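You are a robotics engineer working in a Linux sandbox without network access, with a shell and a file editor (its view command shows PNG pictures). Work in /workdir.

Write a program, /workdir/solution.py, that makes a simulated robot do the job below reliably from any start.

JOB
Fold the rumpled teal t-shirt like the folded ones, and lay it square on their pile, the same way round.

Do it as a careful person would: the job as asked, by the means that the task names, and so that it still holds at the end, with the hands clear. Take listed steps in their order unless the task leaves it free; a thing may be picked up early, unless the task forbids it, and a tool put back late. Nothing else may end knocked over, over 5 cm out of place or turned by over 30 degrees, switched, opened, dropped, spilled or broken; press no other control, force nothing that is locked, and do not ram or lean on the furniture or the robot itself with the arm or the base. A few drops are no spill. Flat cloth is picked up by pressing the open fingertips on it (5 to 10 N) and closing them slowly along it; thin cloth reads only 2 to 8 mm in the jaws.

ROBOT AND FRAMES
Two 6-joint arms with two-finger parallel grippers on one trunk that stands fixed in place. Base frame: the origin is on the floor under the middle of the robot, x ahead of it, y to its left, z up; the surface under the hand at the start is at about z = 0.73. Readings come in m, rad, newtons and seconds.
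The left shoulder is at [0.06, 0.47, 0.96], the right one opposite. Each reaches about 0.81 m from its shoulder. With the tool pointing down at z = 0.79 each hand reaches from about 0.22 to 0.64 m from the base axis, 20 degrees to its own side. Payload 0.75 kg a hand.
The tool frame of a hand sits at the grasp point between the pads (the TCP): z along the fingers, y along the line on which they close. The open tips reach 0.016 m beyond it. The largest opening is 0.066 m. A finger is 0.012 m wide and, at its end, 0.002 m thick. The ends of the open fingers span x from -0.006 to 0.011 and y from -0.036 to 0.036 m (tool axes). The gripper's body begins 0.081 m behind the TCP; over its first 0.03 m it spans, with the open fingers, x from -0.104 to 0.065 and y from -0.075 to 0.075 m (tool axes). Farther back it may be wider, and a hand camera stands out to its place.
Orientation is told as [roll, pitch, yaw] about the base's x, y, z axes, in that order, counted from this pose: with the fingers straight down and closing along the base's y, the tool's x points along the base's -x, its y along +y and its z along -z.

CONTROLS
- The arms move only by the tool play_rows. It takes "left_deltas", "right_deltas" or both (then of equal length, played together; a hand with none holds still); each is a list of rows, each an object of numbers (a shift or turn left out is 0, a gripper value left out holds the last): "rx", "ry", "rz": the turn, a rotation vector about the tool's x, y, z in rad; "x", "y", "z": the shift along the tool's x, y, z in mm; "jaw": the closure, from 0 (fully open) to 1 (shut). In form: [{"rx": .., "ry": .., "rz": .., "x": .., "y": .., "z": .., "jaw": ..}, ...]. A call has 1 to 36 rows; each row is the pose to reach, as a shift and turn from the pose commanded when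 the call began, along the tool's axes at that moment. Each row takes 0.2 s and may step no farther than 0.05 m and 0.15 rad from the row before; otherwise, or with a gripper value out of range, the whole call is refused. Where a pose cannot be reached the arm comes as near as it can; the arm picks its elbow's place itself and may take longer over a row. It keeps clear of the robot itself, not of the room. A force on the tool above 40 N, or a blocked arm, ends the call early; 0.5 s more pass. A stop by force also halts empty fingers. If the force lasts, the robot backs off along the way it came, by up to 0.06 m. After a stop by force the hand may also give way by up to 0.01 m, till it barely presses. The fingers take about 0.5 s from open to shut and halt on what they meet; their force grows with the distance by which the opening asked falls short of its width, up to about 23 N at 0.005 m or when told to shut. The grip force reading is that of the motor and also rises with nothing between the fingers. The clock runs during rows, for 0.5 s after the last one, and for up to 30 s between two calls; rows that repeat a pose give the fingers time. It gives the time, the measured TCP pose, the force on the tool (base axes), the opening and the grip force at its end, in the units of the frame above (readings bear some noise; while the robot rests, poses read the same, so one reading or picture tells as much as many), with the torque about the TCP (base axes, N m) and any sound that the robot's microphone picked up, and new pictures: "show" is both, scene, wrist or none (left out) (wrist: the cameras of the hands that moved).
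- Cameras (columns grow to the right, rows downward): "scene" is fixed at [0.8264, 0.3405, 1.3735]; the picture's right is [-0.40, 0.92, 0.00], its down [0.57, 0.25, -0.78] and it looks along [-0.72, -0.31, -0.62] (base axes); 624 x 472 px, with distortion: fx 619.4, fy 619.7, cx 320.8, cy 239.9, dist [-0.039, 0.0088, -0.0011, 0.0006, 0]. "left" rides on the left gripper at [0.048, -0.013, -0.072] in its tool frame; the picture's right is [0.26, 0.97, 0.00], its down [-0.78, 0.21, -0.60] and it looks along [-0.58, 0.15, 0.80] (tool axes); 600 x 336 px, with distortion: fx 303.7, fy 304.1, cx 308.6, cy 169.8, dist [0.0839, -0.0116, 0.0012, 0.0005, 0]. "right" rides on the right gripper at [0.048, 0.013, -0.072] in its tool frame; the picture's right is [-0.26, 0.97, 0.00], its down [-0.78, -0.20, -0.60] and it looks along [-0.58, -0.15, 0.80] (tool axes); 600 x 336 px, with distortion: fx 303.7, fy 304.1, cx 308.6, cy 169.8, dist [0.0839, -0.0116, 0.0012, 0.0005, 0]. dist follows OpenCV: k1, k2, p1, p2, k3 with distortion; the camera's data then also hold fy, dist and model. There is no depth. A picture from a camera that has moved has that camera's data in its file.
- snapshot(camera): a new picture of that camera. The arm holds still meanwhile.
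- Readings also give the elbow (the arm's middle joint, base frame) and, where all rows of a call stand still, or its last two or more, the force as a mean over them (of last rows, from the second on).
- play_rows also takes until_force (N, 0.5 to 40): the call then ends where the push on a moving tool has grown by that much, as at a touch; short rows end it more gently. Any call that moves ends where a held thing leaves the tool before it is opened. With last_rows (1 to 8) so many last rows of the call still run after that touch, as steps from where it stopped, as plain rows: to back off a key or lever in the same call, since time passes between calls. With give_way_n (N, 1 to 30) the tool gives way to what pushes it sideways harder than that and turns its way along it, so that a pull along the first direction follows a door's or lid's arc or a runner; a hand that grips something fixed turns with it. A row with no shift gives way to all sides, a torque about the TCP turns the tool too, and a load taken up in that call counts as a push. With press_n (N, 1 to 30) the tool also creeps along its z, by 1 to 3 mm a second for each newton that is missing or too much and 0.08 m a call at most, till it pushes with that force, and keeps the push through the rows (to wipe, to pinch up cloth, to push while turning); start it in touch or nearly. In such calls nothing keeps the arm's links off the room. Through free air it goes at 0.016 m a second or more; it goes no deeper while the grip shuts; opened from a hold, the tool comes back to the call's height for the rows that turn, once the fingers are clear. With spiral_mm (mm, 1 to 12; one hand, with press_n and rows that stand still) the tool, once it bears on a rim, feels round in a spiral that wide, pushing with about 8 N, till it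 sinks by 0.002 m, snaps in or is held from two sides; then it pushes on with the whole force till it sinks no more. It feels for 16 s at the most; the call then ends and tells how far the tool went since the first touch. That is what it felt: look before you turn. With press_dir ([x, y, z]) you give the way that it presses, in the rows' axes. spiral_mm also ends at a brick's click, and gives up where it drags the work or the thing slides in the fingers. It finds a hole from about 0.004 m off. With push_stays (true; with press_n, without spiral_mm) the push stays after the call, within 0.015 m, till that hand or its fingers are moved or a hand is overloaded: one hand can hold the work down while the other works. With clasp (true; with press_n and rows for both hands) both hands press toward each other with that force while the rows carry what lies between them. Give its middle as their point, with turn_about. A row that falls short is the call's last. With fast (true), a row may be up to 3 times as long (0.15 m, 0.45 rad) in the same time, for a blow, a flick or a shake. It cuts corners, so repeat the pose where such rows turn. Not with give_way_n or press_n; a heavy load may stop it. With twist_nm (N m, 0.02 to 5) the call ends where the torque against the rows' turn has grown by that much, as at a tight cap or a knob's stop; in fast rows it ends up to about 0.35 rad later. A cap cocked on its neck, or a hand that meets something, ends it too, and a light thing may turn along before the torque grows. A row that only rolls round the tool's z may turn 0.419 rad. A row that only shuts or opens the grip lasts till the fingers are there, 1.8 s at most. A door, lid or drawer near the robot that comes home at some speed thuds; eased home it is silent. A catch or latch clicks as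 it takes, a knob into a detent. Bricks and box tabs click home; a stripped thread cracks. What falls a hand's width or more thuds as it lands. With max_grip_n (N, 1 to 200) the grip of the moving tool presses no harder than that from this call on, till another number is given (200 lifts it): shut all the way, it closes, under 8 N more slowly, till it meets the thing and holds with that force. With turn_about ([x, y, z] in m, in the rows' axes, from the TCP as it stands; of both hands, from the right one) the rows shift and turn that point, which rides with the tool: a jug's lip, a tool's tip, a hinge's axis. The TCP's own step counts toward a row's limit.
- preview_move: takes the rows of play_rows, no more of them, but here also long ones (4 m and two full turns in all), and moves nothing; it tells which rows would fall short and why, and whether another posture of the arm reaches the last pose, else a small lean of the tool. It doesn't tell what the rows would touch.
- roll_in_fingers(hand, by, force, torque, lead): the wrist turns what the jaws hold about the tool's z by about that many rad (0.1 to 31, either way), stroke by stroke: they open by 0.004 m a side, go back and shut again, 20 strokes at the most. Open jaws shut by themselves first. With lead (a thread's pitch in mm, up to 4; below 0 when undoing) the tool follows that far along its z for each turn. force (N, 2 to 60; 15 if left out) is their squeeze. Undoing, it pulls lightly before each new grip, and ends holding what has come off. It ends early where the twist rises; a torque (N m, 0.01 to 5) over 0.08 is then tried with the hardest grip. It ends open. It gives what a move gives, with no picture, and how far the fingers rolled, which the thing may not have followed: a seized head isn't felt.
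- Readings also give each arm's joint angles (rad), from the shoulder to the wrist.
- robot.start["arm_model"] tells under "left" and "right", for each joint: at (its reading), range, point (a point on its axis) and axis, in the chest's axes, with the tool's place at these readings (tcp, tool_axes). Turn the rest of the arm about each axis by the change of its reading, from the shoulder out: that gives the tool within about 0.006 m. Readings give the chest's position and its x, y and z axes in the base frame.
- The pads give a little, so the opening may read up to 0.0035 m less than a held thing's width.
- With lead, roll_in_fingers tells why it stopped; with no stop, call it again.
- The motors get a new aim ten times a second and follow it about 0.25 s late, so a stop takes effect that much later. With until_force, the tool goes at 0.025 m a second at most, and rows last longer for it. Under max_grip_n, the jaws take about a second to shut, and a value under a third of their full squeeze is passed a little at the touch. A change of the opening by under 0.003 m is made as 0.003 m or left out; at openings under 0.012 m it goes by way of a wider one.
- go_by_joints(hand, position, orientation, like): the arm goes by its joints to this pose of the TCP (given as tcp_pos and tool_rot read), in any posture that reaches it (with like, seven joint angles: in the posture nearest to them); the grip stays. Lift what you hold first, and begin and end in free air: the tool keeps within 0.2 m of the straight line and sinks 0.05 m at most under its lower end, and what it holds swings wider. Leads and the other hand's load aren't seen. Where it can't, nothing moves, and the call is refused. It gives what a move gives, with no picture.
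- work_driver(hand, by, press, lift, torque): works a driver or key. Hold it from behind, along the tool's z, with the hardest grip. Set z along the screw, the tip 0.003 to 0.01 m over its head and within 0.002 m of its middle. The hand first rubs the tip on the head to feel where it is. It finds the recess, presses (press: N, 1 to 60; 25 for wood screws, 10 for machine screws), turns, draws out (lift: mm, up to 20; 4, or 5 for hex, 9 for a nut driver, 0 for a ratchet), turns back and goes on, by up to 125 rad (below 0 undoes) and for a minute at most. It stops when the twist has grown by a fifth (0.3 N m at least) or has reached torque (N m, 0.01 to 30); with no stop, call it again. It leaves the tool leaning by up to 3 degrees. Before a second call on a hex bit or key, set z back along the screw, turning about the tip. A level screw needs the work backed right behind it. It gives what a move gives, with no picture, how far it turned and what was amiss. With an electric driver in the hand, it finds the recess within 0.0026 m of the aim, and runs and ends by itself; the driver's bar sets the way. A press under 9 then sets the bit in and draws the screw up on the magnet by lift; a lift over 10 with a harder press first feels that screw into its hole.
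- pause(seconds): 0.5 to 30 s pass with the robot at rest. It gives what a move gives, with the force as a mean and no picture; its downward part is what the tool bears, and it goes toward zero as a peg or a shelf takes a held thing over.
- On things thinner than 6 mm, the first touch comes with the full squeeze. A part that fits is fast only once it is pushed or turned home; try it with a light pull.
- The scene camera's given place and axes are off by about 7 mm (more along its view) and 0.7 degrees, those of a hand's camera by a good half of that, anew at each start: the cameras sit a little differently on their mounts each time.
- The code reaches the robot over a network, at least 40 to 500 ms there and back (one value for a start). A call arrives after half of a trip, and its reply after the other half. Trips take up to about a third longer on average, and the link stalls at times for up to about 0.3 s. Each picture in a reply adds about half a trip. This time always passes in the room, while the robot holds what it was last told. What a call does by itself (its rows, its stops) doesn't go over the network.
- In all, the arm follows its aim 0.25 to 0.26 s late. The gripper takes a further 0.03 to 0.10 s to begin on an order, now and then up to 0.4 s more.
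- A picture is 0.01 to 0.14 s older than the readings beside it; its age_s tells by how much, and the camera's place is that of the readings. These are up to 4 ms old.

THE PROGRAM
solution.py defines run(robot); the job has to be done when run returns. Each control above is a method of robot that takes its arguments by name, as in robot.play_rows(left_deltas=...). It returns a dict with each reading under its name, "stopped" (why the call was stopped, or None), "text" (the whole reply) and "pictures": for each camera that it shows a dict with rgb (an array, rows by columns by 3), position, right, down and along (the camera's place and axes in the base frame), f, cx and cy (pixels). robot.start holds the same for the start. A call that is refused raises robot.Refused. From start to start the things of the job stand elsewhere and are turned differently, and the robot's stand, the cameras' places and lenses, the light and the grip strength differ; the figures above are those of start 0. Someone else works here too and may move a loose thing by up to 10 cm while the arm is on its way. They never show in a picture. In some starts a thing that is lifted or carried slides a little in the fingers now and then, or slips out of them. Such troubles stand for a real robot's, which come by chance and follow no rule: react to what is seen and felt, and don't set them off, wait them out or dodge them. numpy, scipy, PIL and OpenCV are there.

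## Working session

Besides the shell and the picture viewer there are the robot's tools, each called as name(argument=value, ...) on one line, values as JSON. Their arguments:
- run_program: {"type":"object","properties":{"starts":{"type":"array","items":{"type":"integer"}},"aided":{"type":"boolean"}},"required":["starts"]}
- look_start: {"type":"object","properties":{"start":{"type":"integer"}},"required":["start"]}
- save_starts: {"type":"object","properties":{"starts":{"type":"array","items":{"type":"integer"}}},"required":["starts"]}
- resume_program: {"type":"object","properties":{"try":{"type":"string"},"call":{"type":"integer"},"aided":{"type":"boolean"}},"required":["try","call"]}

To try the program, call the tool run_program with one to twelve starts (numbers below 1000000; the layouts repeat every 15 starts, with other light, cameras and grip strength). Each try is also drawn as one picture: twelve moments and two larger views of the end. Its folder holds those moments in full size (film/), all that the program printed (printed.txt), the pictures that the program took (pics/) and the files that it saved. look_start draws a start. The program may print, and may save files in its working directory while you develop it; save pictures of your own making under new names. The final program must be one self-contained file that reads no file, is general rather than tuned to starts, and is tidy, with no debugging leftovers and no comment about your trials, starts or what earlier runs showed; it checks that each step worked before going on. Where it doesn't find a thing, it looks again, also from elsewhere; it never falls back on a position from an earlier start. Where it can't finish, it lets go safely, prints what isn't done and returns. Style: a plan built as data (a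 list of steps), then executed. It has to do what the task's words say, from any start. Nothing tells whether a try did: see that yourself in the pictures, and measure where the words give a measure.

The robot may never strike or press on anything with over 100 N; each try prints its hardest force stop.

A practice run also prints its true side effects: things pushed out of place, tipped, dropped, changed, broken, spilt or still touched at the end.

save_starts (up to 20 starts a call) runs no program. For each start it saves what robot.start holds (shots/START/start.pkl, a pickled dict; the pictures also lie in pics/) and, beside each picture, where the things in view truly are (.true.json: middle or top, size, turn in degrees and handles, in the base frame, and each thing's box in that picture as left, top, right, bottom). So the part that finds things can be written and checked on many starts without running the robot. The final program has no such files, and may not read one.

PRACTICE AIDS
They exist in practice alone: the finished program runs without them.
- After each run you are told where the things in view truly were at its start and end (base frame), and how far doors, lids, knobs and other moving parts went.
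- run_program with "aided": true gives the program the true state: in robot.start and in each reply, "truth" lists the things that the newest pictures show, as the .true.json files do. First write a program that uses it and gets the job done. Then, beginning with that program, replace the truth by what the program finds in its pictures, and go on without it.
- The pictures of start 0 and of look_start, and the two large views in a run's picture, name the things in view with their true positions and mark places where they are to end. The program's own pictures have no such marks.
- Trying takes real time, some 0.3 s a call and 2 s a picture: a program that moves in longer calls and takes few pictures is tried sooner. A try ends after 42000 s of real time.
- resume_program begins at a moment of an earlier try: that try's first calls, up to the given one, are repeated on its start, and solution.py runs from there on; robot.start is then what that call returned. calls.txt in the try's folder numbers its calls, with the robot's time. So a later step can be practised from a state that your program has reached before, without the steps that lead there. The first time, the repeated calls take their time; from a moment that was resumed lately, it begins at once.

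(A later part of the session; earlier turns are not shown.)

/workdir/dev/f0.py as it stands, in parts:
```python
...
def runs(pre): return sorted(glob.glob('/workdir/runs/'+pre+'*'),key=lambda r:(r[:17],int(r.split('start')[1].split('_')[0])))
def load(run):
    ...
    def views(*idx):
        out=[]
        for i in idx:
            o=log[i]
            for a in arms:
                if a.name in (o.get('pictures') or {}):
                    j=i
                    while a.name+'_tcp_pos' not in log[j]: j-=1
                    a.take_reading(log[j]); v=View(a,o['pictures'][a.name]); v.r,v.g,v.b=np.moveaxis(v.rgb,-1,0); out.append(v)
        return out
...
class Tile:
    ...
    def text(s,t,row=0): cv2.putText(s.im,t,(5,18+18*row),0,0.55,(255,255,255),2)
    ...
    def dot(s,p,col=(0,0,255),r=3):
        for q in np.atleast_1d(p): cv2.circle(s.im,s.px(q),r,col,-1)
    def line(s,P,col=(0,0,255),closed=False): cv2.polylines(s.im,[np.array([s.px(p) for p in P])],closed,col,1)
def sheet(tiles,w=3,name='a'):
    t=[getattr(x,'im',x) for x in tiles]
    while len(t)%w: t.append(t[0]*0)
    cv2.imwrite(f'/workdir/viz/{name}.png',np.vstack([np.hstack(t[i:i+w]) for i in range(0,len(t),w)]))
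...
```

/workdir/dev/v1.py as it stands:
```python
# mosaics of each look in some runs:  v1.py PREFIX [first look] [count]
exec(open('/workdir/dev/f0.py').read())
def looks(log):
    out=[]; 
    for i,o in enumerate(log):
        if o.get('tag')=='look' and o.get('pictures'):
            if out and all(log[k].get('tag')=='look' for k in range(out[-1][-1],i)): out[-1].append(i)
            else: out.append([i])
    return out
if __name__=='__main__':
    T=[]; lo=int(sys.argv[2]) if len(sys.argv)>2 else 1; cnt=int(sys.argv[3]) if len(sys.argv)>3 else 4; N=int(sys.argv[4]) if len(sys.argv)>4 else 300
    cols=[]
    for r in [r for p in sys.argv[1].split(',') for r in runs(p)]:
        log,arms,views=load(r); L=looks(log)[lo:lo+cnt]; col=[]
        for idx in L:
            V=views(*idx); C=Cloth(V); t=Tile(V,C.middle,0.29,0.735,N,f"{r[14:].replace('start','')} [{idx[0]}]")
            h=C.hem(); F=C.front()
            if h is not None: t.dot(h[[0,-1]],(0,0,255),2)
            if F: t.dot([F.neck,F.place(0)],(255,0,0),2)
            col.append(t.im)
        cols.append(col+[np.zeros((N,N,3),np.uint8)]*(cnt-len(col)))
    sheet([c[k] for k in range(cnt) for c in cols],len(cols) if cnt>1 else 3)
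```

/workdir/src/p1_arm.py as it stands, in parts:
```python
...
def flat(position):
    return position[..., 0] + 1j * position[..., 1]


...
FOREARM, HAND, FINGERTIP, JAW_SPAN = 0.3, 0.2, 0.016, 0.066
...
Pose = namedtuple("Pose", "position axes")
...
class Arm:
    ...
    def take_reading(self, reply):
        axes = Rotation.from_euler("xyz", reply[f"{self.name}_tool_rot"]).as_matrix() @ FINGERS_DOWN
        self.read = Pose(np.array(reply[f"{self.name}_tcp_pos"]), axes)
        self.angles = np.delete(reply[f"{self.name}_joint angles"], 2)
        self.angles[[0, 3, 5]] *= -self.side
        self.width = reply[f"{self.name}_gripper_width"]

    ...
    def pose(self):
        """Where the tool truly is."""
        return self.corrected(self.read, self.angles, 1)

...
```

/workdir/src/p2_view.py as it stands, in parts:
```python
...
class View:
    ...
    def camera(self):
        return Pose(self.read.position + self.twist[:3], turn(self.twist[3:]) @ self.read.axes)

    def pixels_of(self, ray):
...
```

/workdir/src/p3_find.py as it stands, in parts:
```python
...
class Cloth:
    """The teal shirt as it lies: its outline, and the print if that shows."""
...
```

View /workdir/viz/a.png

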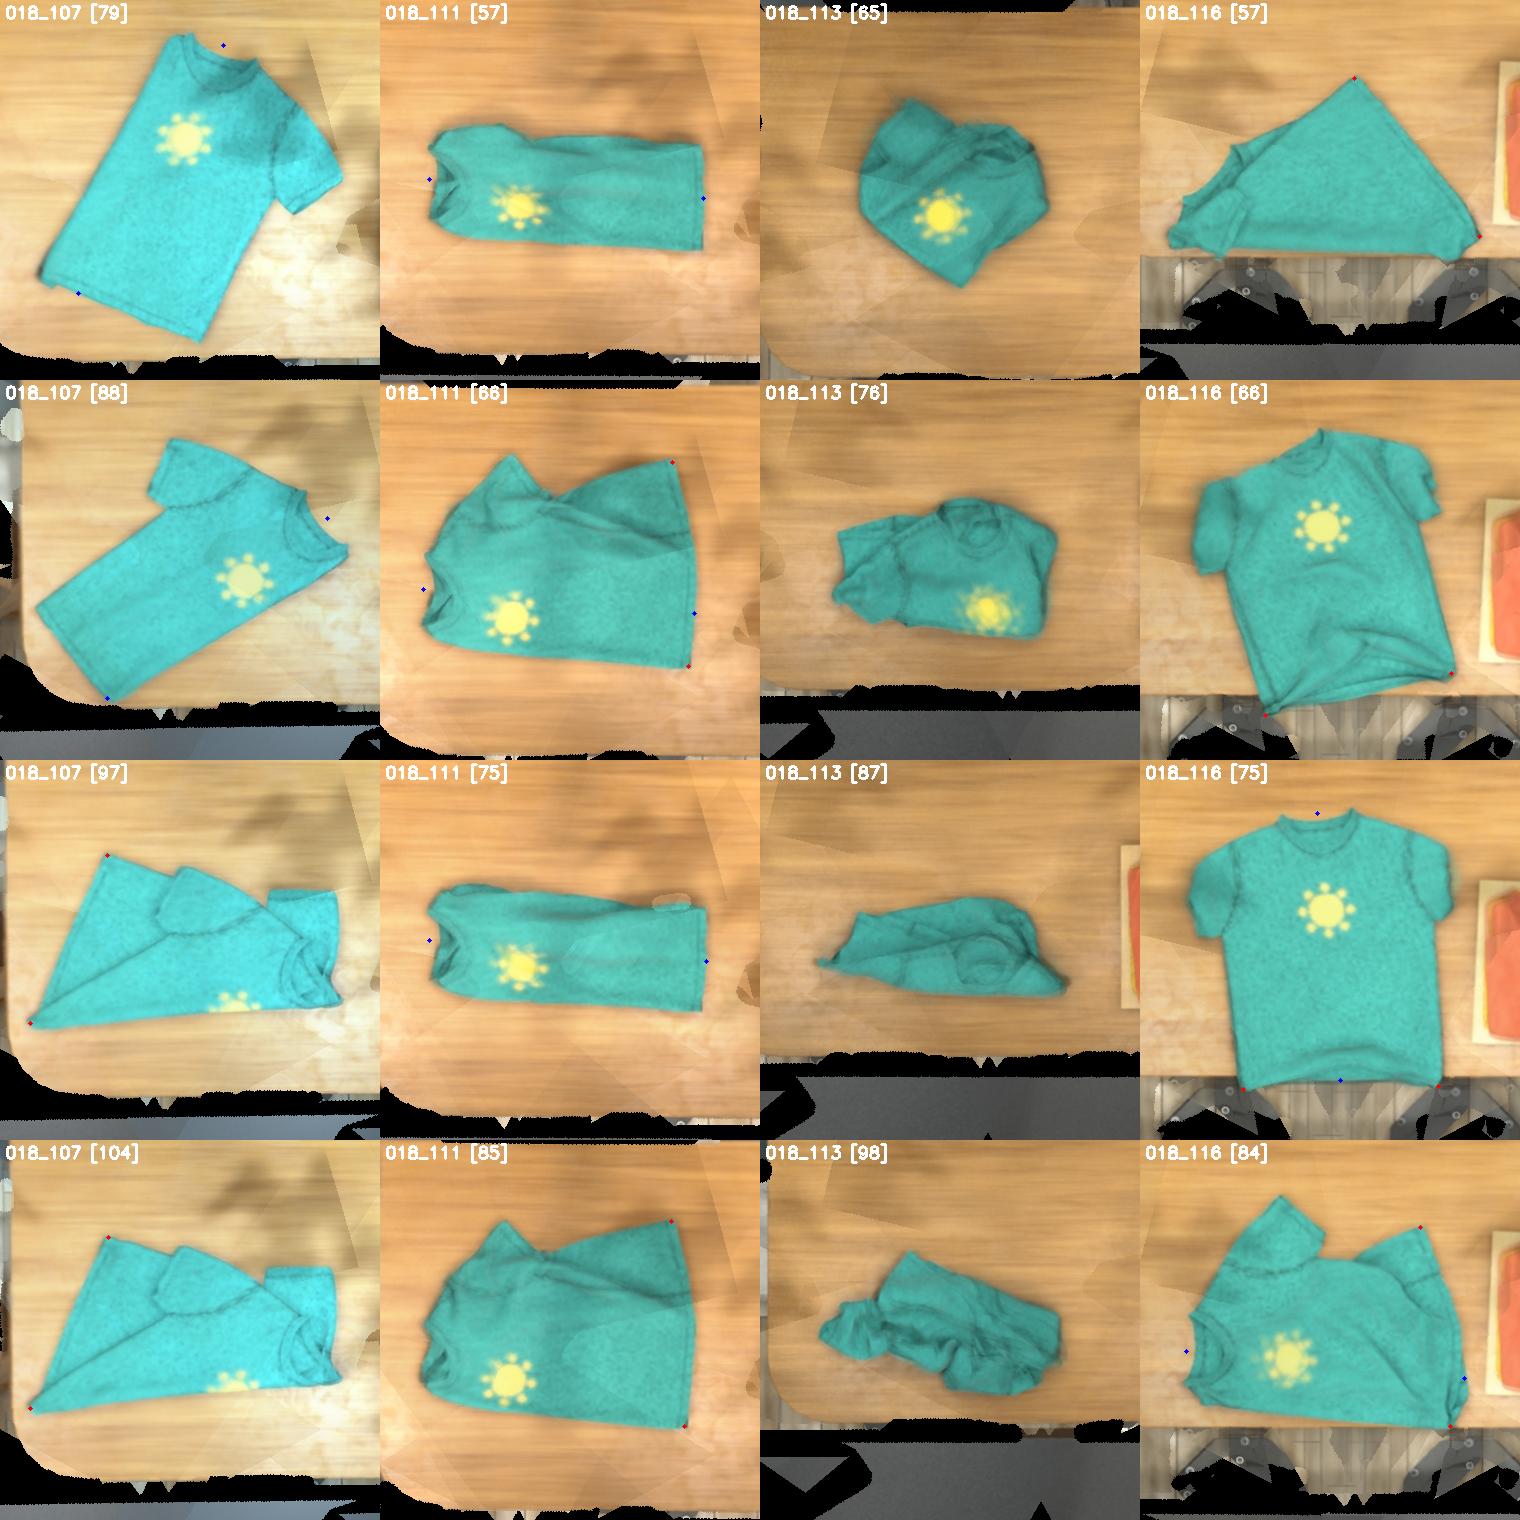

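```bash
cd /workdir; ls dev runs | tr '\n' ' '; echo; grep -n "def ends" -A8 src_old/p3_find.py; grep -n "def pinch" -A22 src_old/p5_job.py | head -60; grep -n "def fold_side" -A40 src_old/p5_job.py; head -30 src_old/p5_job.py
```

```text
dev: base0.py base1.py c1.py c2.py c3.py cal0.py cal1.py cal2.py dry.py e1.py e2.py e3.py e4.py e5.py e6.py e7.py err_31.pkl err_46.pkl f0.py f1.py f10.py f11.py f12.py f2.py f3.py f4.py f5.py f6.py f7.py f8.py f9.py fake.py fake_truth.py g1.py g2.py g3.py mk.sh sheet.py sub.py t1.py t10.py t2.py t3.py t4.py t5.py t6.py t7.py t8.py t9.py v1.py vis0.py wrap.py x1.py x2.py x3.py x4.py x5.py x6.py x7.py y.py  runs: 002_start1 003_start1 004_start1 005_start0 005_start10 005_start11 005_start12 005_start13 005_start14 005_start2 005_start3 005_start4 005_start5 005_start7 005_start8 006_start17 006_start2 006_start32 006_start47 006_start62 006_start77 007_start17 007_start2 007_start32 007_start47 007_start62 007_start77 008_start17 008_start2 008_start32 008_start47 008_start62 008_start79 009_start1 009_start16 009_start31 009_start46 009_start61 009_start76 010_start1 010_start16 010_start31 010_start46 011_start105 011_start106 011_start107 011_start108 011_start109 011_start110 011_start111 011_start112 011_start113 011_start114 011_start115 011_start116 012_start107 012_start108 012_start110 012_start111 012_start113 012_start114 013_start113 014_start113 015_start105 015_start107 015_start109 015_start110 015_start111 015_start112 016_start105 016_start107 016_start108 016_start109 016_start112 016_start115 017_start113 018_start105 018_start107 018_start111 018_start113 018_start115 018_start116 
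241:    def ends(self, offset, inset=0.02):
242-        """The points just inside hem and shoulder on a line beside the middle."""
243-        starts = self.place(np.array([0.1, self.length - 0.1]) + 1j * offset)
244-        ways = np.array([-self.way, self.way])
245-        return starts + ways * (np.minimum(self.cloth.reach(starts, ways), [0.12, 0.095]) - inset)
88:    def pinch(self, poses, opening):
89-        body = self.body
90-        poses = {arm: Pose(pose.position + (PINCH_HEIGHT + 0.008 * abs(pose.axes[2, 0])) * UP, pose.axes)
91-                 for arm, pose in poses.items()}
92-        body.move(Way(shifted(poses, 0.14 * UP), opening), between=by_joints)
93-        body.move(Way(shifted(poses, 0.035 * UP), rows=4), show="wrist")
94-        if self.cloth.has_moved(body.views()):
95-            body.move(Way(shifted(poses, 0.16 * UP)))
96-            raise Setback("the shirt has been moved")
97-        poses = {arm: Pose(pose.position + arm.goal.position - arm.pose().position, pose.axes) for arm, pose in poses.items()}
98-        body.move(Way(shifted(poses, 0.012 * UP)), Way(poses, rows=2), Way(poses, 0.0))
99-        if min(arm.width for arm in poses) < 0.0008:
100-            self.let_go(poses)
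101-            raise Setback("a pinch came up empty")
102-
103-    def let_go(self, arms, away=0j):
104-        poses = {arm: arm.goal for arm in arms}
105-        self.body.move(Way(poses, 0.03), Way(shifted(poses, at(away, 0.025)), rows=2), Way(shifted(poses, at(away, 0.14))))
106-
107-    def perform(self, move, opening, hang):
108-        """Pinch, carry and let go; a call ends at hold number `hang`, where the grip is checked."""
109-        self.pinch(move.poses[0], opening)
110-        ways = [Way(poses) for poses in move.poses[1:]]
--
119:    def pinch_effort(self, first, second):
120-        return np.min([effort(self.arms, [hold]) for hold in pinches(first, second)], 0)
121-
122-    def takes(self, first, second):
123-        """The ways of pinching two points that are not much harder than the easiest."""
124-        holds = pinches(first, second)
125-        efforts = [effort(self.arms, [hold]) for hold in holds]
126-        return [hold for hold, own in zip(holds, efforts) if own < min(efforts) + 4]
127-
128-    # -------------------------------------------------------- steps
129-
130-    def shake_out(self):
131-        def afterwards(place):
132-            return self.pinch_effort(place(0.25 + 0.145j), place(0.25 - 0.145j))
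133-
134-        move = cheapest(plan_drape(self.arms, self.room, pinch, SHAKE, 1, afterwards, LOOSE)
135-                        for pinch in pinches(*self.cloth.tips(0.024)) if pinch.line.imag > -0.3)
136-        self.perform(move, 0.04, -len(SHAKE.way) + 1)
137-
138-    def lay_flat(self):
139-        def afterwards(place):
140-            return np.min([self.pinch_effort(place(0.015 + offset), place(0.385 + offset)) for offset in (0.09j, -0.09j)], 0)
141-
160:    def fold_side(self):
161-        width, stacker = 2 * self.half_width, self.nearest_arm(self.pile.middle)
162-
163-        def afterwards(place):
164-            ends, inward = (place(width + 0.19j), place(width - 0.19j)), place(0) - place(1)
165-            return (np.min([effort(self.arms, self.tuck_holds(pinch, inward)) for pinch in pinches(*ends)], 0)
166-                    + effort([stacker], [Hold(place(width / 2), TABLE_Z, inward)]))
167-
168-        front, moves = self.front, []
169-        for side in self.sides_to_fold():
170-            for pinch in self.takes(*front.ends(side * self.half_width)):
171-                trail = np.sign((-side * 1j * front.way / (-1j * pinch.line)).real)
172-                moves.append(plan_drape(self.arms, self.room, pinch, FOLD._replace(span=pinch.span + FOLD_STRETCH), trail, afterwards))
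173-        self.perform(cheapest(moves), FOLD_OPENING, -len(FOLD.way) + 1)
174-
175-    def sides_to_fold(self):
176-        return [1, -1]
177-
178-    def tuck_side(self):
179-        front = self.front
180-        side = max((1, -1), key=lambda side: np.median(front.sides(side)))
181-        move = cheapest(plan_move(self.arms, self.tuck_holds(pinch, -side * 1j * front.way))
182-                        for pinch in self.takes(*front.ends(side * self.half_width)))
183-        self.perform(move, FOLD_OPENING, 3)
184-
185-    def halve(self):
186-        front, pile, stacker = self.front, self.pile, self.nearest_arm(self.pile.middle)
187-
188-        def afterwards(place):
189-            collar = place(1) - place(0)
190-            return effort([stacker], [Hold(place(0), TABLE_Z, 1j * collar)]) + 0.3 * np.angle(collar / pile.collar) ** 2
191-
192-        middle = front.place(front.length - HALF_FROM_NECK)
193-        ends = [middle + way * (front.cloth.reach(middle, way) - 0.015) for way in (1j * front.way, -1j * front.way)]
194-        move = cheapest(plan_drape(self.arms, self.room, pinch, HALVE._replace(span=pinch.span + 0.005),
195-                                   np.sign((front.way / (-1j * pinch.line)).real), afterwards) for pinch in self.takes(*ends))
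196-        self.perform(move, FOLD_OPENING, -len(HALVE.way) + 1)
197-
198-    def stack_holds(self, pile, span, length):
199-        return drape_holds(STACK._replace(span=span), pile.middle + pile.collar * (CREST - length / 2), 1j * pile.collar, 1, pile.top)
200-


# ---------------------------------------------------------------- the job

def mirrored(*points):
    return np.r_[points, np.conj(points)]


SHAKE = Drape(0.44, [(0.34, 0.33), (0.29, 0.22), (0.0, 0.025)], mirrored(0.22j, 0.27 + 0.17j))
FLATTEN = Drape(0.29, [(0.41, 0.45), (0.29, 0.35), (0.04, 0.05), (0.0, 0.02)],
                mirrored(-0.01 + 0.16j, 0.33 + 0.19j, 0.42 + 0.1j))
FOLD = Drape(None, [(0.31, 0.33), (0.17, 0.18), (0.04, 0.05), (0.0, 0.02)], mirrored(0.21j, 0.26 + 0.2j, 0.29 + 0.12j))
TUCK = Drape(None, [(0.015, 0.05), (0.06, 0.11), (0.11, 0.135), (0.06, 0.075), (0.015, 0.035), (-0.015, 0.02)], None)
STACK = Drape(None, [(0.22, 0.255), (0.205, 0.215), (0.03, 0.05), (0.0, 0.025)], None)
HALVE = Drape(None, [(0.24, 0.255), (0.03, 0.05), (0.0, 0.025)], mirrored(-0.03 + 0.1j, 0.21 + 0.1j), 0.22)
FOLD_STRETCH = 0.015
FOLD_OPENING = 0.035
HALF_FROM_NECK = 0.222
CREST = 0.012
BOARD_Z, PULL_FORCE = TABLE_Z + 0.008, 9
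PINCH_HEIGHT = 0.001


def corners_of(folded, margin=0.0):
    local = np.array([1, 1, -1, -1]) * (folded.length / 2 + margin) + np.array([1j, -1j, -1j, 1j]) * (folded.width / 2 + margin)
    return folded.middle + folded.collar * local


def shifted(poses, shift):
    return {arm: arm.within_reach(Pose(pose.position + shift, pose.axes)) for arm, pose in poses.items()}
```

```bash
cd /workdir; for r in runs/013* runs/014* runs/015* runs/016* runs/017*; do echo "== $r"; [ -f $r/notes.txt ] && cut -c1-150 $r/notes.txt | head -30 || cut -c1-150 $r/printed.txt | head -20; done | head -230
```

```text
== runs/013_start113
area 0.089 whole True hem False L 0.432 [112 109 109 108 106 101  99 100  96] [104 107 110 112 111 113 114 116 115]
cost 17.252273349360554
pkg [0.487+0.007j 0.951-0.309j 0.225+0.j    0.238+0.j    0.376+0.043j 0.386+0.044j] {'centre': [0.481, 0.017, 0.745], 'corners': [[0.344, -0.065, 0.75
strain [16.7 32.1  0.   0.   0.   0.1]
w 0.0493
{'centre': [0.481, 0.017, 0.745], 'corners': [[0.343, -0.065, 0.751], [0.513, -0.137, 0.736], [0.606, 0.097, 0.746], [0.42, 0.147, 0.736]], 'top_z': 0
== runs/014_start113
cost [0.1 0.  0.  0.  0.  0.  0.1] pitch [ 0.1  0.2  0.2  0.1  0.1 -0.  -0. ]
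w 0.0029
w 0.0029
{'centre': [0.421, -0.309, 0.797], 'corners': [[0.266, -0.29, 0.804], [0.339, -0.39, 0.79], [0.534, -0.319, 0.779], [0.443, -0.203, 0.787]], 'top_z': 
== runs/015_start105
b[0.772, -0.23]-42 y[0.776, -0.223]-43 o[0.772, -0.237]-40
poke 1.1 [ 0.66  0.19 -0.72] z -0.0008 F [13.8, -2.0, 5.0] None b[0.773, -0.229]-42 y[0.777, -0.223]-43 o[0.774, -0.236]-41
b[0.773, -0.229]-42 y[0.777, -0.223]-43 o[0.774, -0.236]-41
== runs/015_start107
b[0.375, -0.505]-90 y[0.38, -0.505]-91 o[0.37, -0.51]-89
poke 0.2 [ 0.   -0.39 -0.92] z 0.0005 F [-7.3, -12.1, 13.9] None b[0.379, -0.386]-90 y[0.384, -0.387]-91 o[0.374, -0.391]-88
b[0.379, -0.386]-90 y[0.384, -0.387]-91 o[0.374, -0.391]-88
poke 0.2 [ 0.   -0.39 -0.92] z 0.0003 F [5.6, 12.3, 17.0] None b[0.379, -0.485]-90 y[0.382, -0.491]-90 o[0.371, -0.497]-87
b[0.379, -0.485]-90 y[0.382, -0.491]-90 o[0.371, -0.497]-87
poke 0.0 [ 0.  0. -1.] z -0.0031 F [0.5, -2.2, 5.3] None b[0.38, -0.481]-90 y[0.382, -0.471]-90 o[0.371, -0.475]-87
b[0.38, -0.481]-90 y[0.382, -0.471]-90 o[0.371, -0.475]-87
== runs/015_start109
b[0.794, -0.349]-46 y[0.798, -0.347]-48 o[0.793, -0.356]-45
poke 0.6 [ 0.58  0.11 -0.81] z 0.0010 F [15.5, -1.4, 2.6] None b[0.77, -0.324]-46 y[0.775, -0.322]-48 o[0.77, -0.331]-45
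b[0.77, -0.324]-46 y[0.775, -0.322]-48 o[0.77, -0.331]-45
poke 0.6 [ 0.58  0.11 -0.81] z 0.0011 F [-19.0, -4.3, 10.1] None b[0.767, -0.339]-48 y[0.773, -0.338]-50 o[0.767, -0.346]-47
b[0.767, -0.339]-48 y[0.773, -0.338]-50 o[0.767, -0.346]-47
== runs/015_start110
b[0.383, -0.508]-89 y[0.388, -0.508]-91 o[0.378, -0.513]-88
poke 0.2 [ 0.   -0.39 -0.92] z 0.0022 F [-8.3, -18.4, 33.0] None b[0.379, -0.399]-98 y[0.382, -0.413]-99 o[0.372, -0.407]-97
b[0.379, -0.399]-98 y[0.382, -0.413]-99 o[0.372, -0.407]-97
poke 0.2 [-0.05 -0.39 -0.92] z 0.0015 F [3.2, 19.0, 34.7] None b[0.394, -0.481]-97 y[0.397, -0.494]-99 o[0.388, -0.489]-96
b[0.394, -0.481]-97 y[0.397, -0.494]-99 o[0.388, -0.489]-96
poke 0.0 [ 0.  0. -1.] z -0.0039 F [-7.8, -10.6, 27.6] None b[0.395, -0.479]-97 y[0.393, -0.478]-100 o[0.384, -0.471]-97
b[0.395, -0.479]-97 y[0.393, -0.478]-100 o[0.384, -0.471]-97
== runs/015_start111
b[0.386, -0.507]-92 y[0.391, -0.509]-94 o[0.381, -0.511]-91
poke 0.2 [ 0.   -0.39 -0.92] z 0.0014 F [-6.2, -12.1, 13.9] None b[0.396, -0.39]-91 y[0.401, -0.391]-92 o[0.391, -0.394]-90
b[0.396, -0.39]-91 y[0.401, -0.391]-92 o[0.391, -0.394]-90
poke 0.2 [ 0.   -0.39 -0.92] z -0.0002 F [6.4, 13.8, 18.0] None b[0.392, -0.493]-90 y[0.397, -0.493]-92 o[0.387, -0.497]-89
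b[0.392, -0.493]-90 y[0.397, -0.493]-92 o[0.387, -0.497]-89
poke 0.0 [ 0.  0. -1.] z -0.0049 F [3.5, -5.8, 15.7] None b[0.392, -0.492]-90 y[0.396, -0.466]-91 o[0.386, -0.47]-88
b[0.392, -0.492]-90 y[0.396, -0.466]-91 o[0.386, -0.47]-88
== runs/015_start112
b[0.781, -0.368]-44 y[0.785, -0.365]-46 o[0.781, -0.375]-43
poke 0.5 [ 0.53 -0.02 -0.85] z -0.0003 F [17.6, -4.5, 11.1] None b[0.78, -0.359]-42 y[0.783, -0.352]-43 o[0.78, -0.366]-40
b[0.78, -0.359]-42 y[0.783, -0.352]-43 o[0.78, -0.366]-40
== runs/016_start105
b[0.772, -0.23]-42 y[0.776, -0.223]-43 o[0.772, -0.237]-40
pull [0.571-0.13j  0.601-0.133j] b[0.604, -0.121]-44 y[0.613, -0.119]-46 o[0.609, -0.129]-44
push [0.765-0.24j  0.733-0.251j] b[0.741, -0.244]-48 y[0.747, -0.241]-50 o[0.74, -0.248]-47
== runs/016_start107
b[0.375, -0.505]-90 y[0.38, -0.505]-91 o[0.37, -0.51]-89
pull [0.363-0.287j 0.369-0.288j] b[0.377, -0.283]-92 y[0.381, -0.292]-94 o[0.371, -0.293]-91
push [0.369-0.507j 0.361-0.492j] b[0.366, -0.502]-96 y[0.371, -0.498]-97 o[0.361, -0.496]-94
== runs/016_start108
b[0.414, -0.513]-90 y[0.419, -0.514]-91 o[0.409, -0.518]-89
pull [0.401-0.304j 0.402-0.304j] b[0.41, -0.296]-95 y[0.415, -0.301]-96 o[0.405, -0.301]-93
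push [0.405-0.524j 0.42 -0.493j] b[0.431, -0.499]-81 y[0.435, -0.482]-85 o[0.423, -0.489]-83
== runs/016_start109
b[0.794, -0.349]-46 y[0.798, -0.347]-48 o[0.793, -0.356]-45
pull [0.61 -0.233j 0.628-0.238j] b[0.624, -0.229]-47 y[0.633, -0.229]-50 o[0.627, -0.237]-47
push [0.796-0.357j 0.748-0.355j] b[0.749, -0.352]-53 y[0.756, -0.351]-55 o[0.746, -0.355]-52
== runs/016_start112
b[0.781, -0.368]-44 y[0.785, -0.365]-46 o[0.781, -0.375]-43
pull [0.588-0.256j 0.739-0.349j] b[0.738, -0.337]-44 y[0.749, -0.337]-47 o[0.744, -0.347]-45
pull [0.588-0.256j 0.673-0.308j] b[0.666, -0.291]-45 y[0.686, -0.297]-50 o[0.679, -0.305]-47
push [0.775-0.378j 0.757-0.387j] b[0.755, -0.373]-49 y[0.773, -0.378]-53 o[0.764, -0.384]-51
== runs/016_start115
b[0.484, -0.407]-94 y[0.489, -0.411]-95 o[0.479, -0.411]-93
pull [0.488-0.193j 0.498-0.188j] b[0.504, -0.183]-96 y[0.508, -0.19]-97 o[0.498, -0.188]-95
push [0.476-0.413j 0.49 -0.262j] b[0.5, -0.225]-97 y[0.504, -0.243]-101 o[0.493, -0.255]-103
== runs/017_start113
[0.489+0.008j 0.948-0.317j 0.235+0.j    0.228+0.j    0.76 +0.j   ]
[0.377-0.25j  1.   -0.017j 0.175+0.j    0.216+0.j    0.779+0.j   ]
{'centre': [0.358, -0.25, 0.788], 'corners': [[0.246, -0.362, 0.781], [0.466, -0.344, 0.779], [0.454, -0.136, 0.759], [0.26, -0.14, 0.786]], 'top_z': 
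[0.374-0.254j 1.   -0.017j 0.218+0.j    0.224+0.j    0.   +0.j   ]
```

```bash
cd /workdir; for r in runs/011* runs/012*; do echo "== $r"; [ -f $r/notes.txt ] && cut -c1-130 $r/notes.txt | grep -v centre | head -14 || cut -c1-150 $r/printed.txt | head -10; done | head -150; python3 dev/v1.py 012 0 4 300
```

```text
== runs/011_start105
26 [0.766-0.24j  0.643+0.766j 0.174+0.j    0.214+0.j    0.783+0.j   ] True
== runs/011_start106
26 [0.421-0.362j 1.   -0.026j 0.175+0.j    0.216+0.j    0.779+0.j   ] True
== runs/011_start107
26 [0.37 -0.507j 0.999+0.052j 0.173+0.j    0.215+0.j    0.779+0.j   ] True
== runs/011_start108
Traceback (most recent call last):
  File "solution.py", line 821, in run
    job.survey()
    ~~~~~~~~~~^^
  File "solution.py", line 795, in survey
    self.pile_views = self.close_views(near + 0.14 * np.exp(0.25j * np.pi * np.arange(8)), TABLE_Z + 0.05, 3)
== runs/011_start109
26 [0.796-0.357j 0.695+0.719j 0.175+0.j    0.215+0.j    0.783+0.j   ] True
== runs/011_start110
26 [0.385-0.511j 0.999+0.044j 0.176+0.j    0.216+0.j    0.783+0.j   ] True
== runs/011_start111
26 [0.372-0.516j 1.   -0.017j 0.175+0.j    0.215+0.j    0.783+0.j   ] True
== runs/011_start112
26 [0.775-0.378j 0.676+0.737j 0.174+0.j    0.216+0.j    0.783+0.j   ] True
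== runs/011_start113
26 [0.37 -0.309j 0.999+0.035j 0.174+0.j    0.212+0.j    0.783+0.j   ] True
== runs/011_start114
26 [0.378-0.506j 0.999-0.035j 0.178+0.j    0.217+0.j    0.779+0.j   ] True
== runs/011_start115
26 [0.476-0.413j 0.999-0.052j 0.175+0.j    0.213+0.j    0.783+0.j   ] True
== runs/011_start116
26 [0.437-0.319j 1.   -0.026j 0.173+0.j    0.214+0.j    0.783+0.j   ] True
== runs/012_start107
area 0.028 whole True hem False
area 0.035 whole False hem False
st):
  File "solution.py", line 1159, in run
    robot.tag = name; getattr(job, name)(); save(job, robot)
                      ~~~~~~~~~~~~~~~~~~^^
  File "solution.py", line 1060, in lay_flat
    way = unit(hem[-1] - hem[0])
               ~~~^^^^
TypeError: 'NoneType' object is not subscriptable
== runs/012_start108
area 0.028 whole True hem False
area 0.097 whole True hem True
area 0.129 whole True hem True L 0.416 [160 159 155 147 142 164 187 164 120] [161 160 158 158 155 161 225 216 177]
area 0.118 whole True hem False L 0.425 [59 50 59 66 72 79 88 95 94] [217 218 211 205 196 190 189 243 245]
area 0.075 whole True hem False L 0.442 [ 91  74  73  79  83  90  96 105 101] [83 82 86 87 89 90 91 93 94]
== runs/012_start110
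area 0.028 whole True hem False
area 0.094 whole True hem False
st):
  File "solution.py", line 1159, in run
    robot.tag = name; getattr(job, name)(); save(job, robot)
                      ~~~~~~~~~~~~~~~~~~^^
  File "solution.py", line 1060, in lay_flat
    way = unit(hem[-1] - hem[0])
               ~~~^^^^
TypeError: 'NoneType' object is not subscriptable
== runs/012_start111
area 0.028 whole True hem False
area 0.097 whole True hem True
area 0.143 whole False hem True L 0.432 [162 163 164 162 161 162 216 236 169] [161 161 162 161 159 160 208 227 171]
area 0.052 whole True hem False
= max((1, -1), key=lambda side: np.median(front.sides(side)))
  File "solution.py", line 1097, in <lambda>
    side = max((1, -1), key=lambda side: np.median(front.sides(side)))
                                                   ^^^^^^^^^^^
AttributeError: 'NoneType' object has no attribute 'sides'

== runs/012_start113
area 0.029 whole True hem False
area 0.096 whole True hem True
area 0.138 whole True hem True L 0.425 [158 160 160 160 161 167 218 238 190] [157 158 155 153 151 151 188 195 163]
area 0.114 whole True hem True L 0.427 [161 155 154 156 156 198 222 214 164] [115 115 117 117 115 111 107 109 105]
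area 0.089 whole True hem False L 0.433 [113 114 110 110 108 103 101 101  97] [100 104 108 110 110 111 113 115 115]
== runs/012_start114
area 0.028 whole True hem False
area 0.091 whole True hem True
area 0.130 whole True hem True L 0.427 [159 159 155 151 141 161 183 163 130] [159 156 154 152 149 146 187 211 159]
area 0.048 whole True hem False
= max((1, -1), key=lambda side: np.median(front.sides(side)))
  File "solution.py", line 1097, in <lambda>
    side = max((1, -1), key=lambda side: np.median(front.sides(side)))
                                                   ^^^^^^^^^^^
AttributeError: 'NoneType' object has no attribute 'sides'
```

View /workdir/viz/a.png

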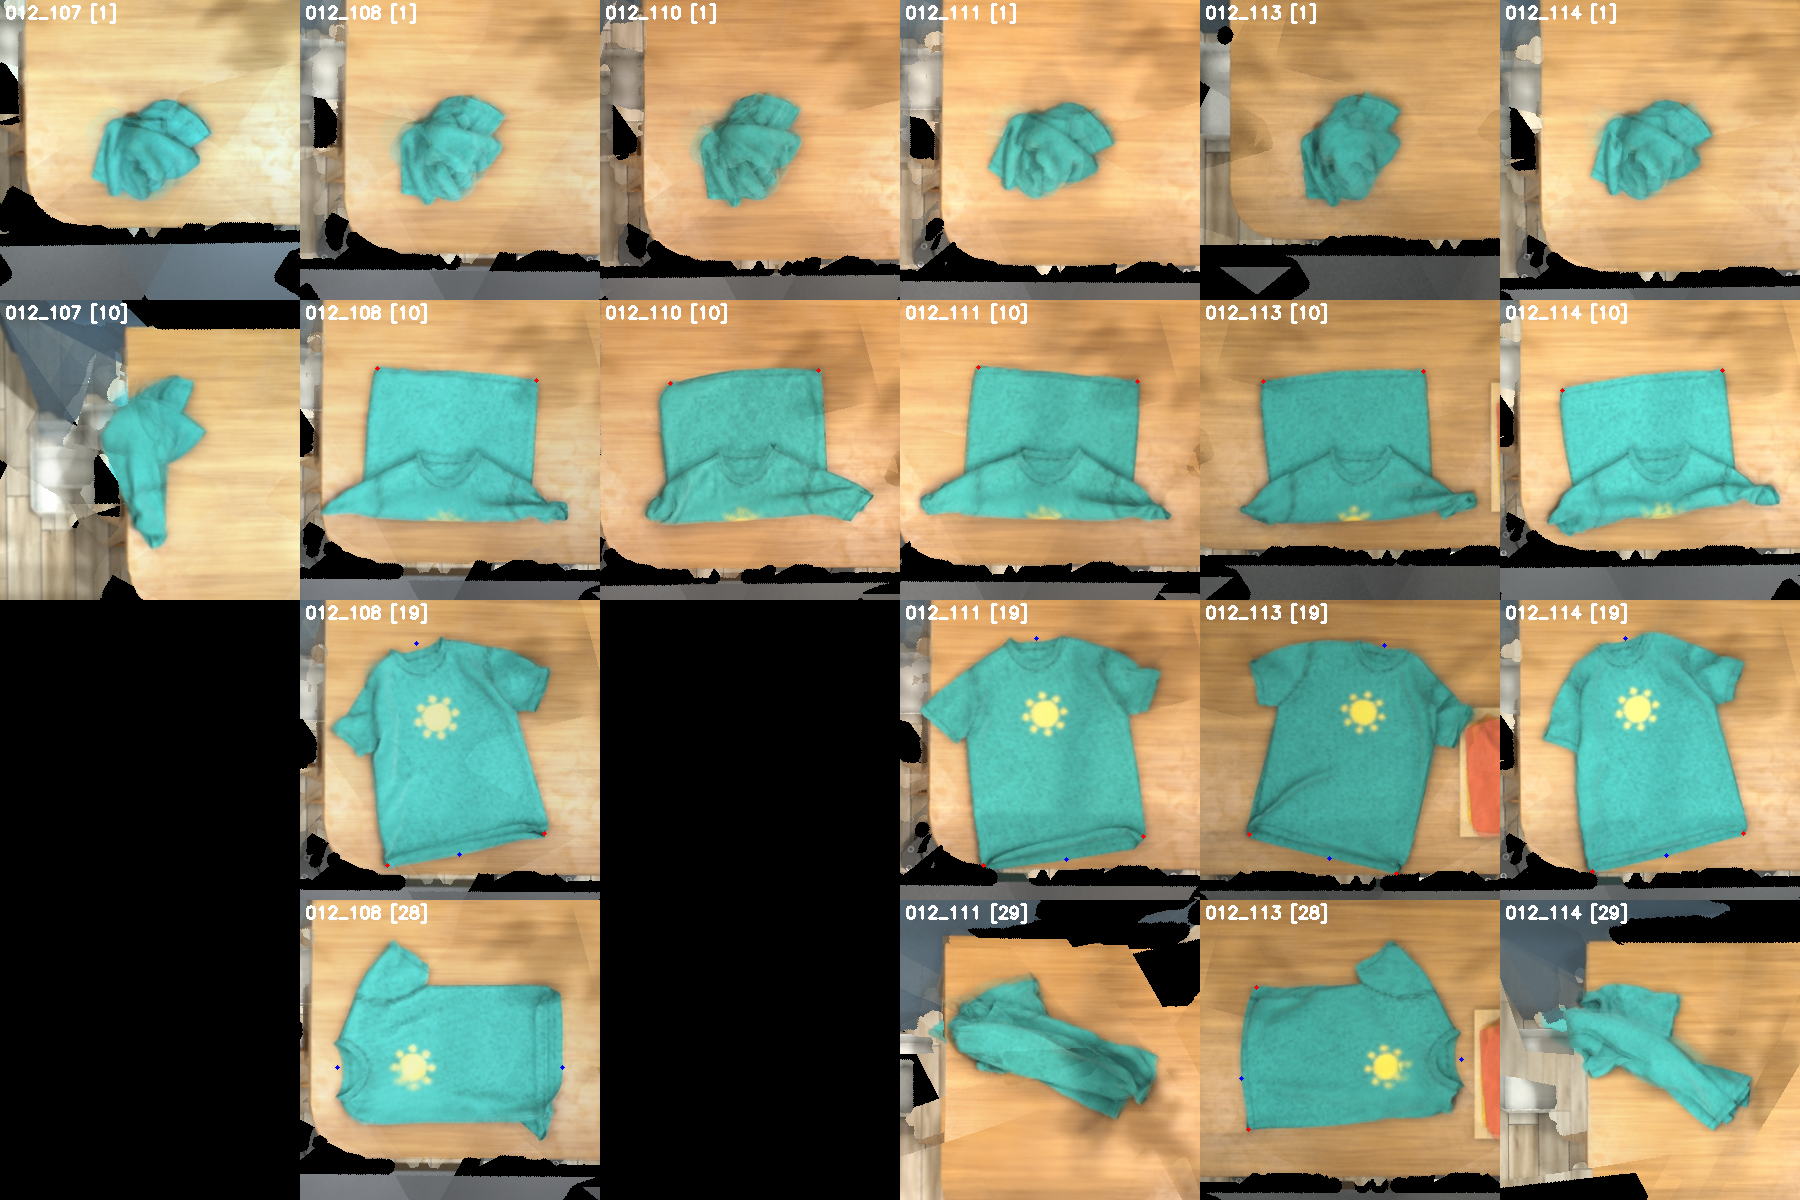

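```bash
cd /workdir; cat src/p2_view.py | sed -n 1,150p; cat > dev/v2.py <<'E'
# pre-pinch wrist pictures: v2.py PREFIX TAGS [max]
exec(open('/workdir/dev/f0.py').read())
T=[]; mx=int(sys.argv[3]) if len(sys.argv)>3 else 1
for r in [r for p in sys.argv[1].split(',') for r in runs(p)]:
    log,arms,views=load(r); n=0
    for i,o in enumerate(log):
        if o.get('tag') in sys.argv[2].split(',') and o.get('pictures') and n<mx:
            n+=1
            for v in views(i):
                im=np.ascontiguousarray(o['pictures'][v.arm.name]['rgb'][...,::-1]).astype(np.uint8)
                g=Pose(*log[i+1]['goal'][v.arm.name]); cam=v.camera()
                for s in (1,-1):
                    pts=np.array([g.position+g.axes@np.array([x,s*0.0185,FINGERTIP]) for x in (-0.006,0.011)])
                    px=v.pixels_of((pts-cam.position)@cam.axes).reshape(-1,2)
                    cv2.line(im,tuple(map(int,px[0])),tuple(map(int,px[1])),(0,0,255),1)
                im=im[30:330,150:450].copy()
                cv2.putText(im,f"{r[-3:]} [{i}] {o['tag'][:5]} {v.arm.name[0]} {log[i+1][v.arm.name+'_gripper_width']}",(5,18),0,0.55,(255,255,255),2); T.append(im)
sheet(T,6)
E
python3 dev/v2.py 018 lay_flat 1
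```

```text
# ---------------------------------------------------------------- pictures

def blur(image, sigma):
    return cv2.GaussianBlur(np.asarray(image, np.float32), (0, 0), sigma)


def morph(mask, operation, radius):
    disc = cv2.getStructuringElement(cv2.MORPH_ELLIPSE, (2 * radius + 1,) * 2)
    return cv2.morphologyEx(mask.astype(np.uint8), operation, disc) > 0


def outline_of(mask):
    """The pixels round the largest patch of a mask, or None."""
    contours = cv2.findContours(mask.astype(np.uint8), cv2.RETR_EXTERNAL, cv2.CHAIN_APPROX_NONE)[0]
    return max(contours, key=cv2.contourArea) if contours else None


def filled(contour, shape):
    mask = np.zeros(shape, np.uint8)
    return mask > 0 if contour is None else cv2.drawContours(mask, [contour], 0, 1, -1) > 0


class Grid:
    """A regular grid over a horizontal plane: rows run along x, columns along y."""

    def __init__(self, low, high, cell):
        self.low, self.cell = low, cell
        self.points = np.arange(low.real, high.real, cell)[:, None] + 1j * np.arange(low.imag, high.imag, cell)
        self.shape = self.points.shape

    def place_of(self, contour):
        return self.low + self.cell * (contour[:, 0, 1] + 1j * contour[:, 0, 0])

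    def sample(self, image, points):
        """The image's values at these points, interpolated."""
        index = (np.asarray(points) - self.low) / self.cell
        row, column = np.clip(index.real, 0, self.shape[0] - 1.001), np.clip(index.imag, 0, self.shape[1] - 1.001)
        i, j, u, v = row.astype(int), column.astype(int), row % 1, column % 1
        return ((1 - u) * ((1 - v) * image[i, j] + v * image[i, j + 1])
                + u * ((1 - v) * image[i + 1, j] + v * image[i + 1, j + 1]))

    def depth(self, mask):
        """How far each cell lies inside the mask; negative outside."""
        inner, outer = (cv2.distanceTransform(part.astype(np.uint8), cv2.DIST_L2, 5) for part in (mask, ~mask))
        return self.cell * np.where(mask, inner - 0.5, 0.5 - outer)


class View:
    """A hand camera's picture, the kinds of surface in it, and the camera's true place."""

    def __init__(self, arm, picture):
        self.arm, self.rgb = arm, picture["rgb"]
        self.lens = np.array([[picture["f"], 0, picture["cx"]], [0, picture["fy"], picture["cy"]], [0, 0, 1]])
        self.distortion = np.asarray(picture["dist"], float)
        self.read = Pose(np.asarray(picture["position"], float),
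                         np.stack([picture["right"], picture["down"], picture["along"]], 1))
        self.mount = Pose(arm.read.axes.T @ (self.read.position - arm.read.position), arm.read.axes.T @ self.read.axes)
        self.slope = arm.error_slope(arm.angles, self.read.position)
        self.twist = self.slope @ arm.errors
        red, green, blue = np.moveaxis(blur(self.rgb, 0.8) + 4, -1, 0)
        redness, blueness = np.log(red / green), np.log(blue / green)
        self.blueness = blueness
        self.shade = np.log(self.rgb.sum(-1, dtype=np.float32) + 10)
        self.teal = (redness < -0.22) & (blueness < 0.3 * -redness) & (green > 45)
        self.light = (red + green + blue) / np.percentile(red + green + blue, 85)
        self.hidden = morph(morph(~self.teal & (self.light < 0.42), cv2.MORPH_OPEN, 3), cv2.MORPH_DILATE, 4)
        if arm.fingers is not None and arm.width > JAW_SPAN - 0.004:
            self.hidden |= arm.fingers
        self.wood = (blueness < -0.24) & (blueness > -0.8) & (np.abs(redness + 0.6 * blueness) < 0.13)
        self.yellow = (blueness < -0.15) & (redness > -0.22) & (redness < 0.02 - 0.15 * blueness)
        self.orange = (redness > 0.33) & (redness > -1.3 * blueness) & (blueness < -0.05)

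    def camera(self):
        return Pose(self.read.position + self.twist[:3], turn(self.twist[3:]) @ self.read.axes)

    def pixels_of(self, ray):
        x, y = (ray[..., k] / np.maximum(ray[..., 2], 1e-3) for k in (0, 1))
        k1, k2, p1, p2, k3 = self.distortion
        r = np.minimum(x * x + y * y, 2.5)
        gain = 1 + r * (k1 + r * (k2 + r * k3))
        bent = np.stack([x * gain + 2 * p1 * x * y + p2 * (r + 2 * x * x),
                         y * gain + 2 * p2 * x * y + p1 * (r + 2 * y * y)], -1)
        return np.where((r < 2.5)[..., None], bent * self.lens.diagonal()[:2] + self.lens[:2, 2], -9).astype(np.float32)

    def chart(self, grid, z, *images):
        """Where the plane at this height is in sight, then each image as it lies on that plane."""
        pixels = self.pixels_of(self.rays_to(grid.points, z))
        layers = [cv2.remap(np.asarray(image, np.float32), pixels, None, cv2.INTER_LINEAR)
                  for image in (~self.hidden, *images)]
        return [layers[0] > 0.99] + layers[1:]

    def footprint(self, points):
        """The length of table that one pixel covers at these points."""
        origin = self.camera().position
        height = origin[2] - TABLE_Z
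        return (np.abs(points - flat(origin)) ** 2 + height ** 2) / (height * self.lens[0, 0])

    def drift(self, points):
        """How these charted points of the table move as the camera shifts and turns."""
        ray = at(points, TABLE_Z) - self.camera().position
        moves = [axis + 0 * ray for axis in np.eye(3)] + [np.cross(axis, ray) for axis in np.eye(3)]
        return np.stack([move[:, :2] - ray[:, :2] * move[:, 2:] / ray[:, 2:] for move in moves], -1)

    def rays_to(self, points, z=TABLE_Z):
        origin, axes = self.camera()
        return (at(points, z) - origin) @ axes

    def points_of(self, rays):
        origin, axes = self.camera()
        rays = rays @ axes.T
        return flat(origin + rays * (TABLE_Z - origin[2]) / rays[:, 2:])


def mask_fingers(arm, views):
    """The open fingers are what is dark in nearly every picture of a hand's camera."""
    own = [view for view in views if view.arm is arm]
    dark = np.percentile([view.light for view in own], 70, axis=0) < 0.6
    arm.fingers = morph(morph(dark, cv2.MORPH_OPEN, 3), cv2.MORPH_DILATE, 4)
    for view in own:
        view.hidden |= arm.fingers


# ---------------------------------------------------------------- calibration

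GRAIN_GRID = Grid(0.14 - 0.6j, 0.955 + 0.455j, 0.002)
PATCH = 24

# Patches of the table in one view: their numbers, the rays to them, and how sharply each is fixed.
Ties = namedtuple("Ties", "view patches rays weights")


def grain(view):
    """The table's fine texture, charted and of even contrast, and where it is known."""
    bare = morph(morph(view.wood, cv2.MORPH_CLOSE, 2), cv2.MORPH_ERODE, 5)
    seen, shade, bare = view.chart(GRAIN_GRID, TABLE_Z, view.shade, bare)
    known = (seen & (bare > 0.99) & (view.footprint(GRAIN_GRID.points) < 0.005)).astype(np.float32)

    def mean(image, sigma):
        return blur(image * known, sigma) / (blur(known, sigma) + 1e-3)

    detail = mean(shade, 0.8) - mean(shade, 4)
    return np.clip(detail / np.sqrt(mean(detail ** 2, 8) + 1e-6), -2, 2) * known, known


def search_grain(view, pattern, covered):
    """Shift and turn a view on the table to where its grain best fits the pattern."""
    texture, known = grain(view)
    middle = np.argwhere(known).mean(0)
```

View /workdir/viz/a.png

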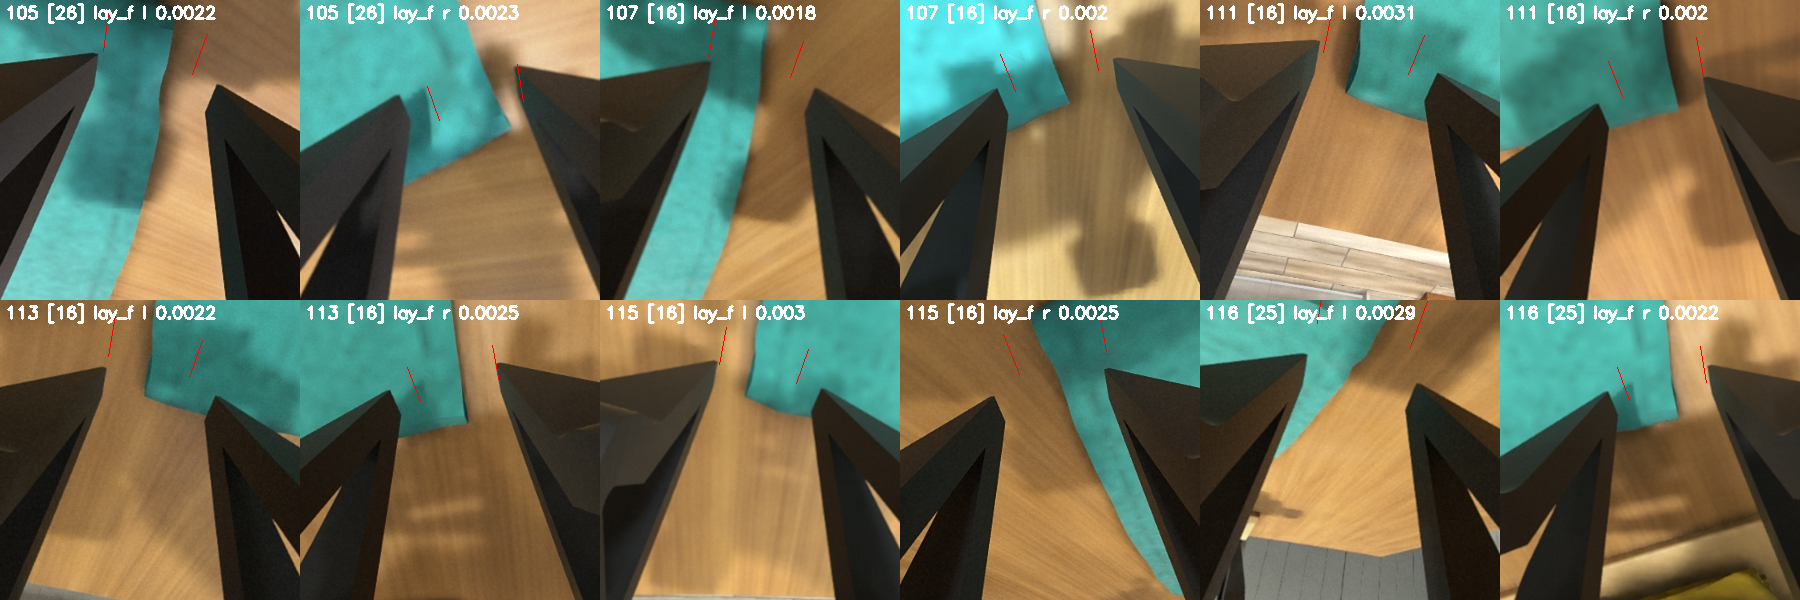

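```bash
cd /workdir; cat > dev/v3.py <<'E'
# pre-pinch wrist pictures charted, with the outline of the look before: v3.py PREFIX TAGS [max]
exec(open('/workdir/dev/v1.py').read().split("if __name__")[0])
T=[]; mx=int(sys.argv[3]) if len(sys.argv)>3 else 1
for r in [r for p in sys.argv[1].split(',') for r in runs(p)]:
    log,arms,views=load(r); n=0; L=looks(log)
    for i,o in enumerate(log):
        if o.get('tag') in sys.argv[2].split(',') and o.get('pictures') and n<mx:
            n+=1
            C=Cloth(views(*[l for l in L if l[0]<i][-1]))
            for v in views(i):
                g=Pose(*log[i+1]['goal'][v.arm.name]); tip=g.position+FINGERTIP*g.axes[:,2]
                v.hidden[:]=False
                t=Tile([v],flat(tip),0.06,0.732,300,f"{r[-3:]} [{i}] {o['tag'][:5]} {v.arm.name[0]} {log[i+1][v.arm.name+'_gripper_width']}")
                t.line(C.outline,(0,255,255),True)
                for s in (1,-1): t.line([flat(g.position+g.axes@np.array([x,s*0.0185,FINGERTIP])) for x in (-0.006,0.011)])
                v.arm.take_reading(log[i+1]); p=v.arm.pose(); q=p.position+FINGERTIP*p.axes[:,2]; t.dot(flat(q),(255,0,0))
                ends=[(p.position+p.axes@np.array([x,s*0.0185,FINGERTIP]))[2] for s in (1,-1) for x in (-0.006,0.011)]
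                t.text(' '.join(f'{(e-0.73)*1000:.0f}' for e in ends)+f" F{log[i+1][v.arm.name+'_ft_force'][2]}",1)
                T.append(t)
sheet(T,6)
E
python3 dev/v3.py 018 lay_flat,fold_side 2
```

```text
(no output)
```

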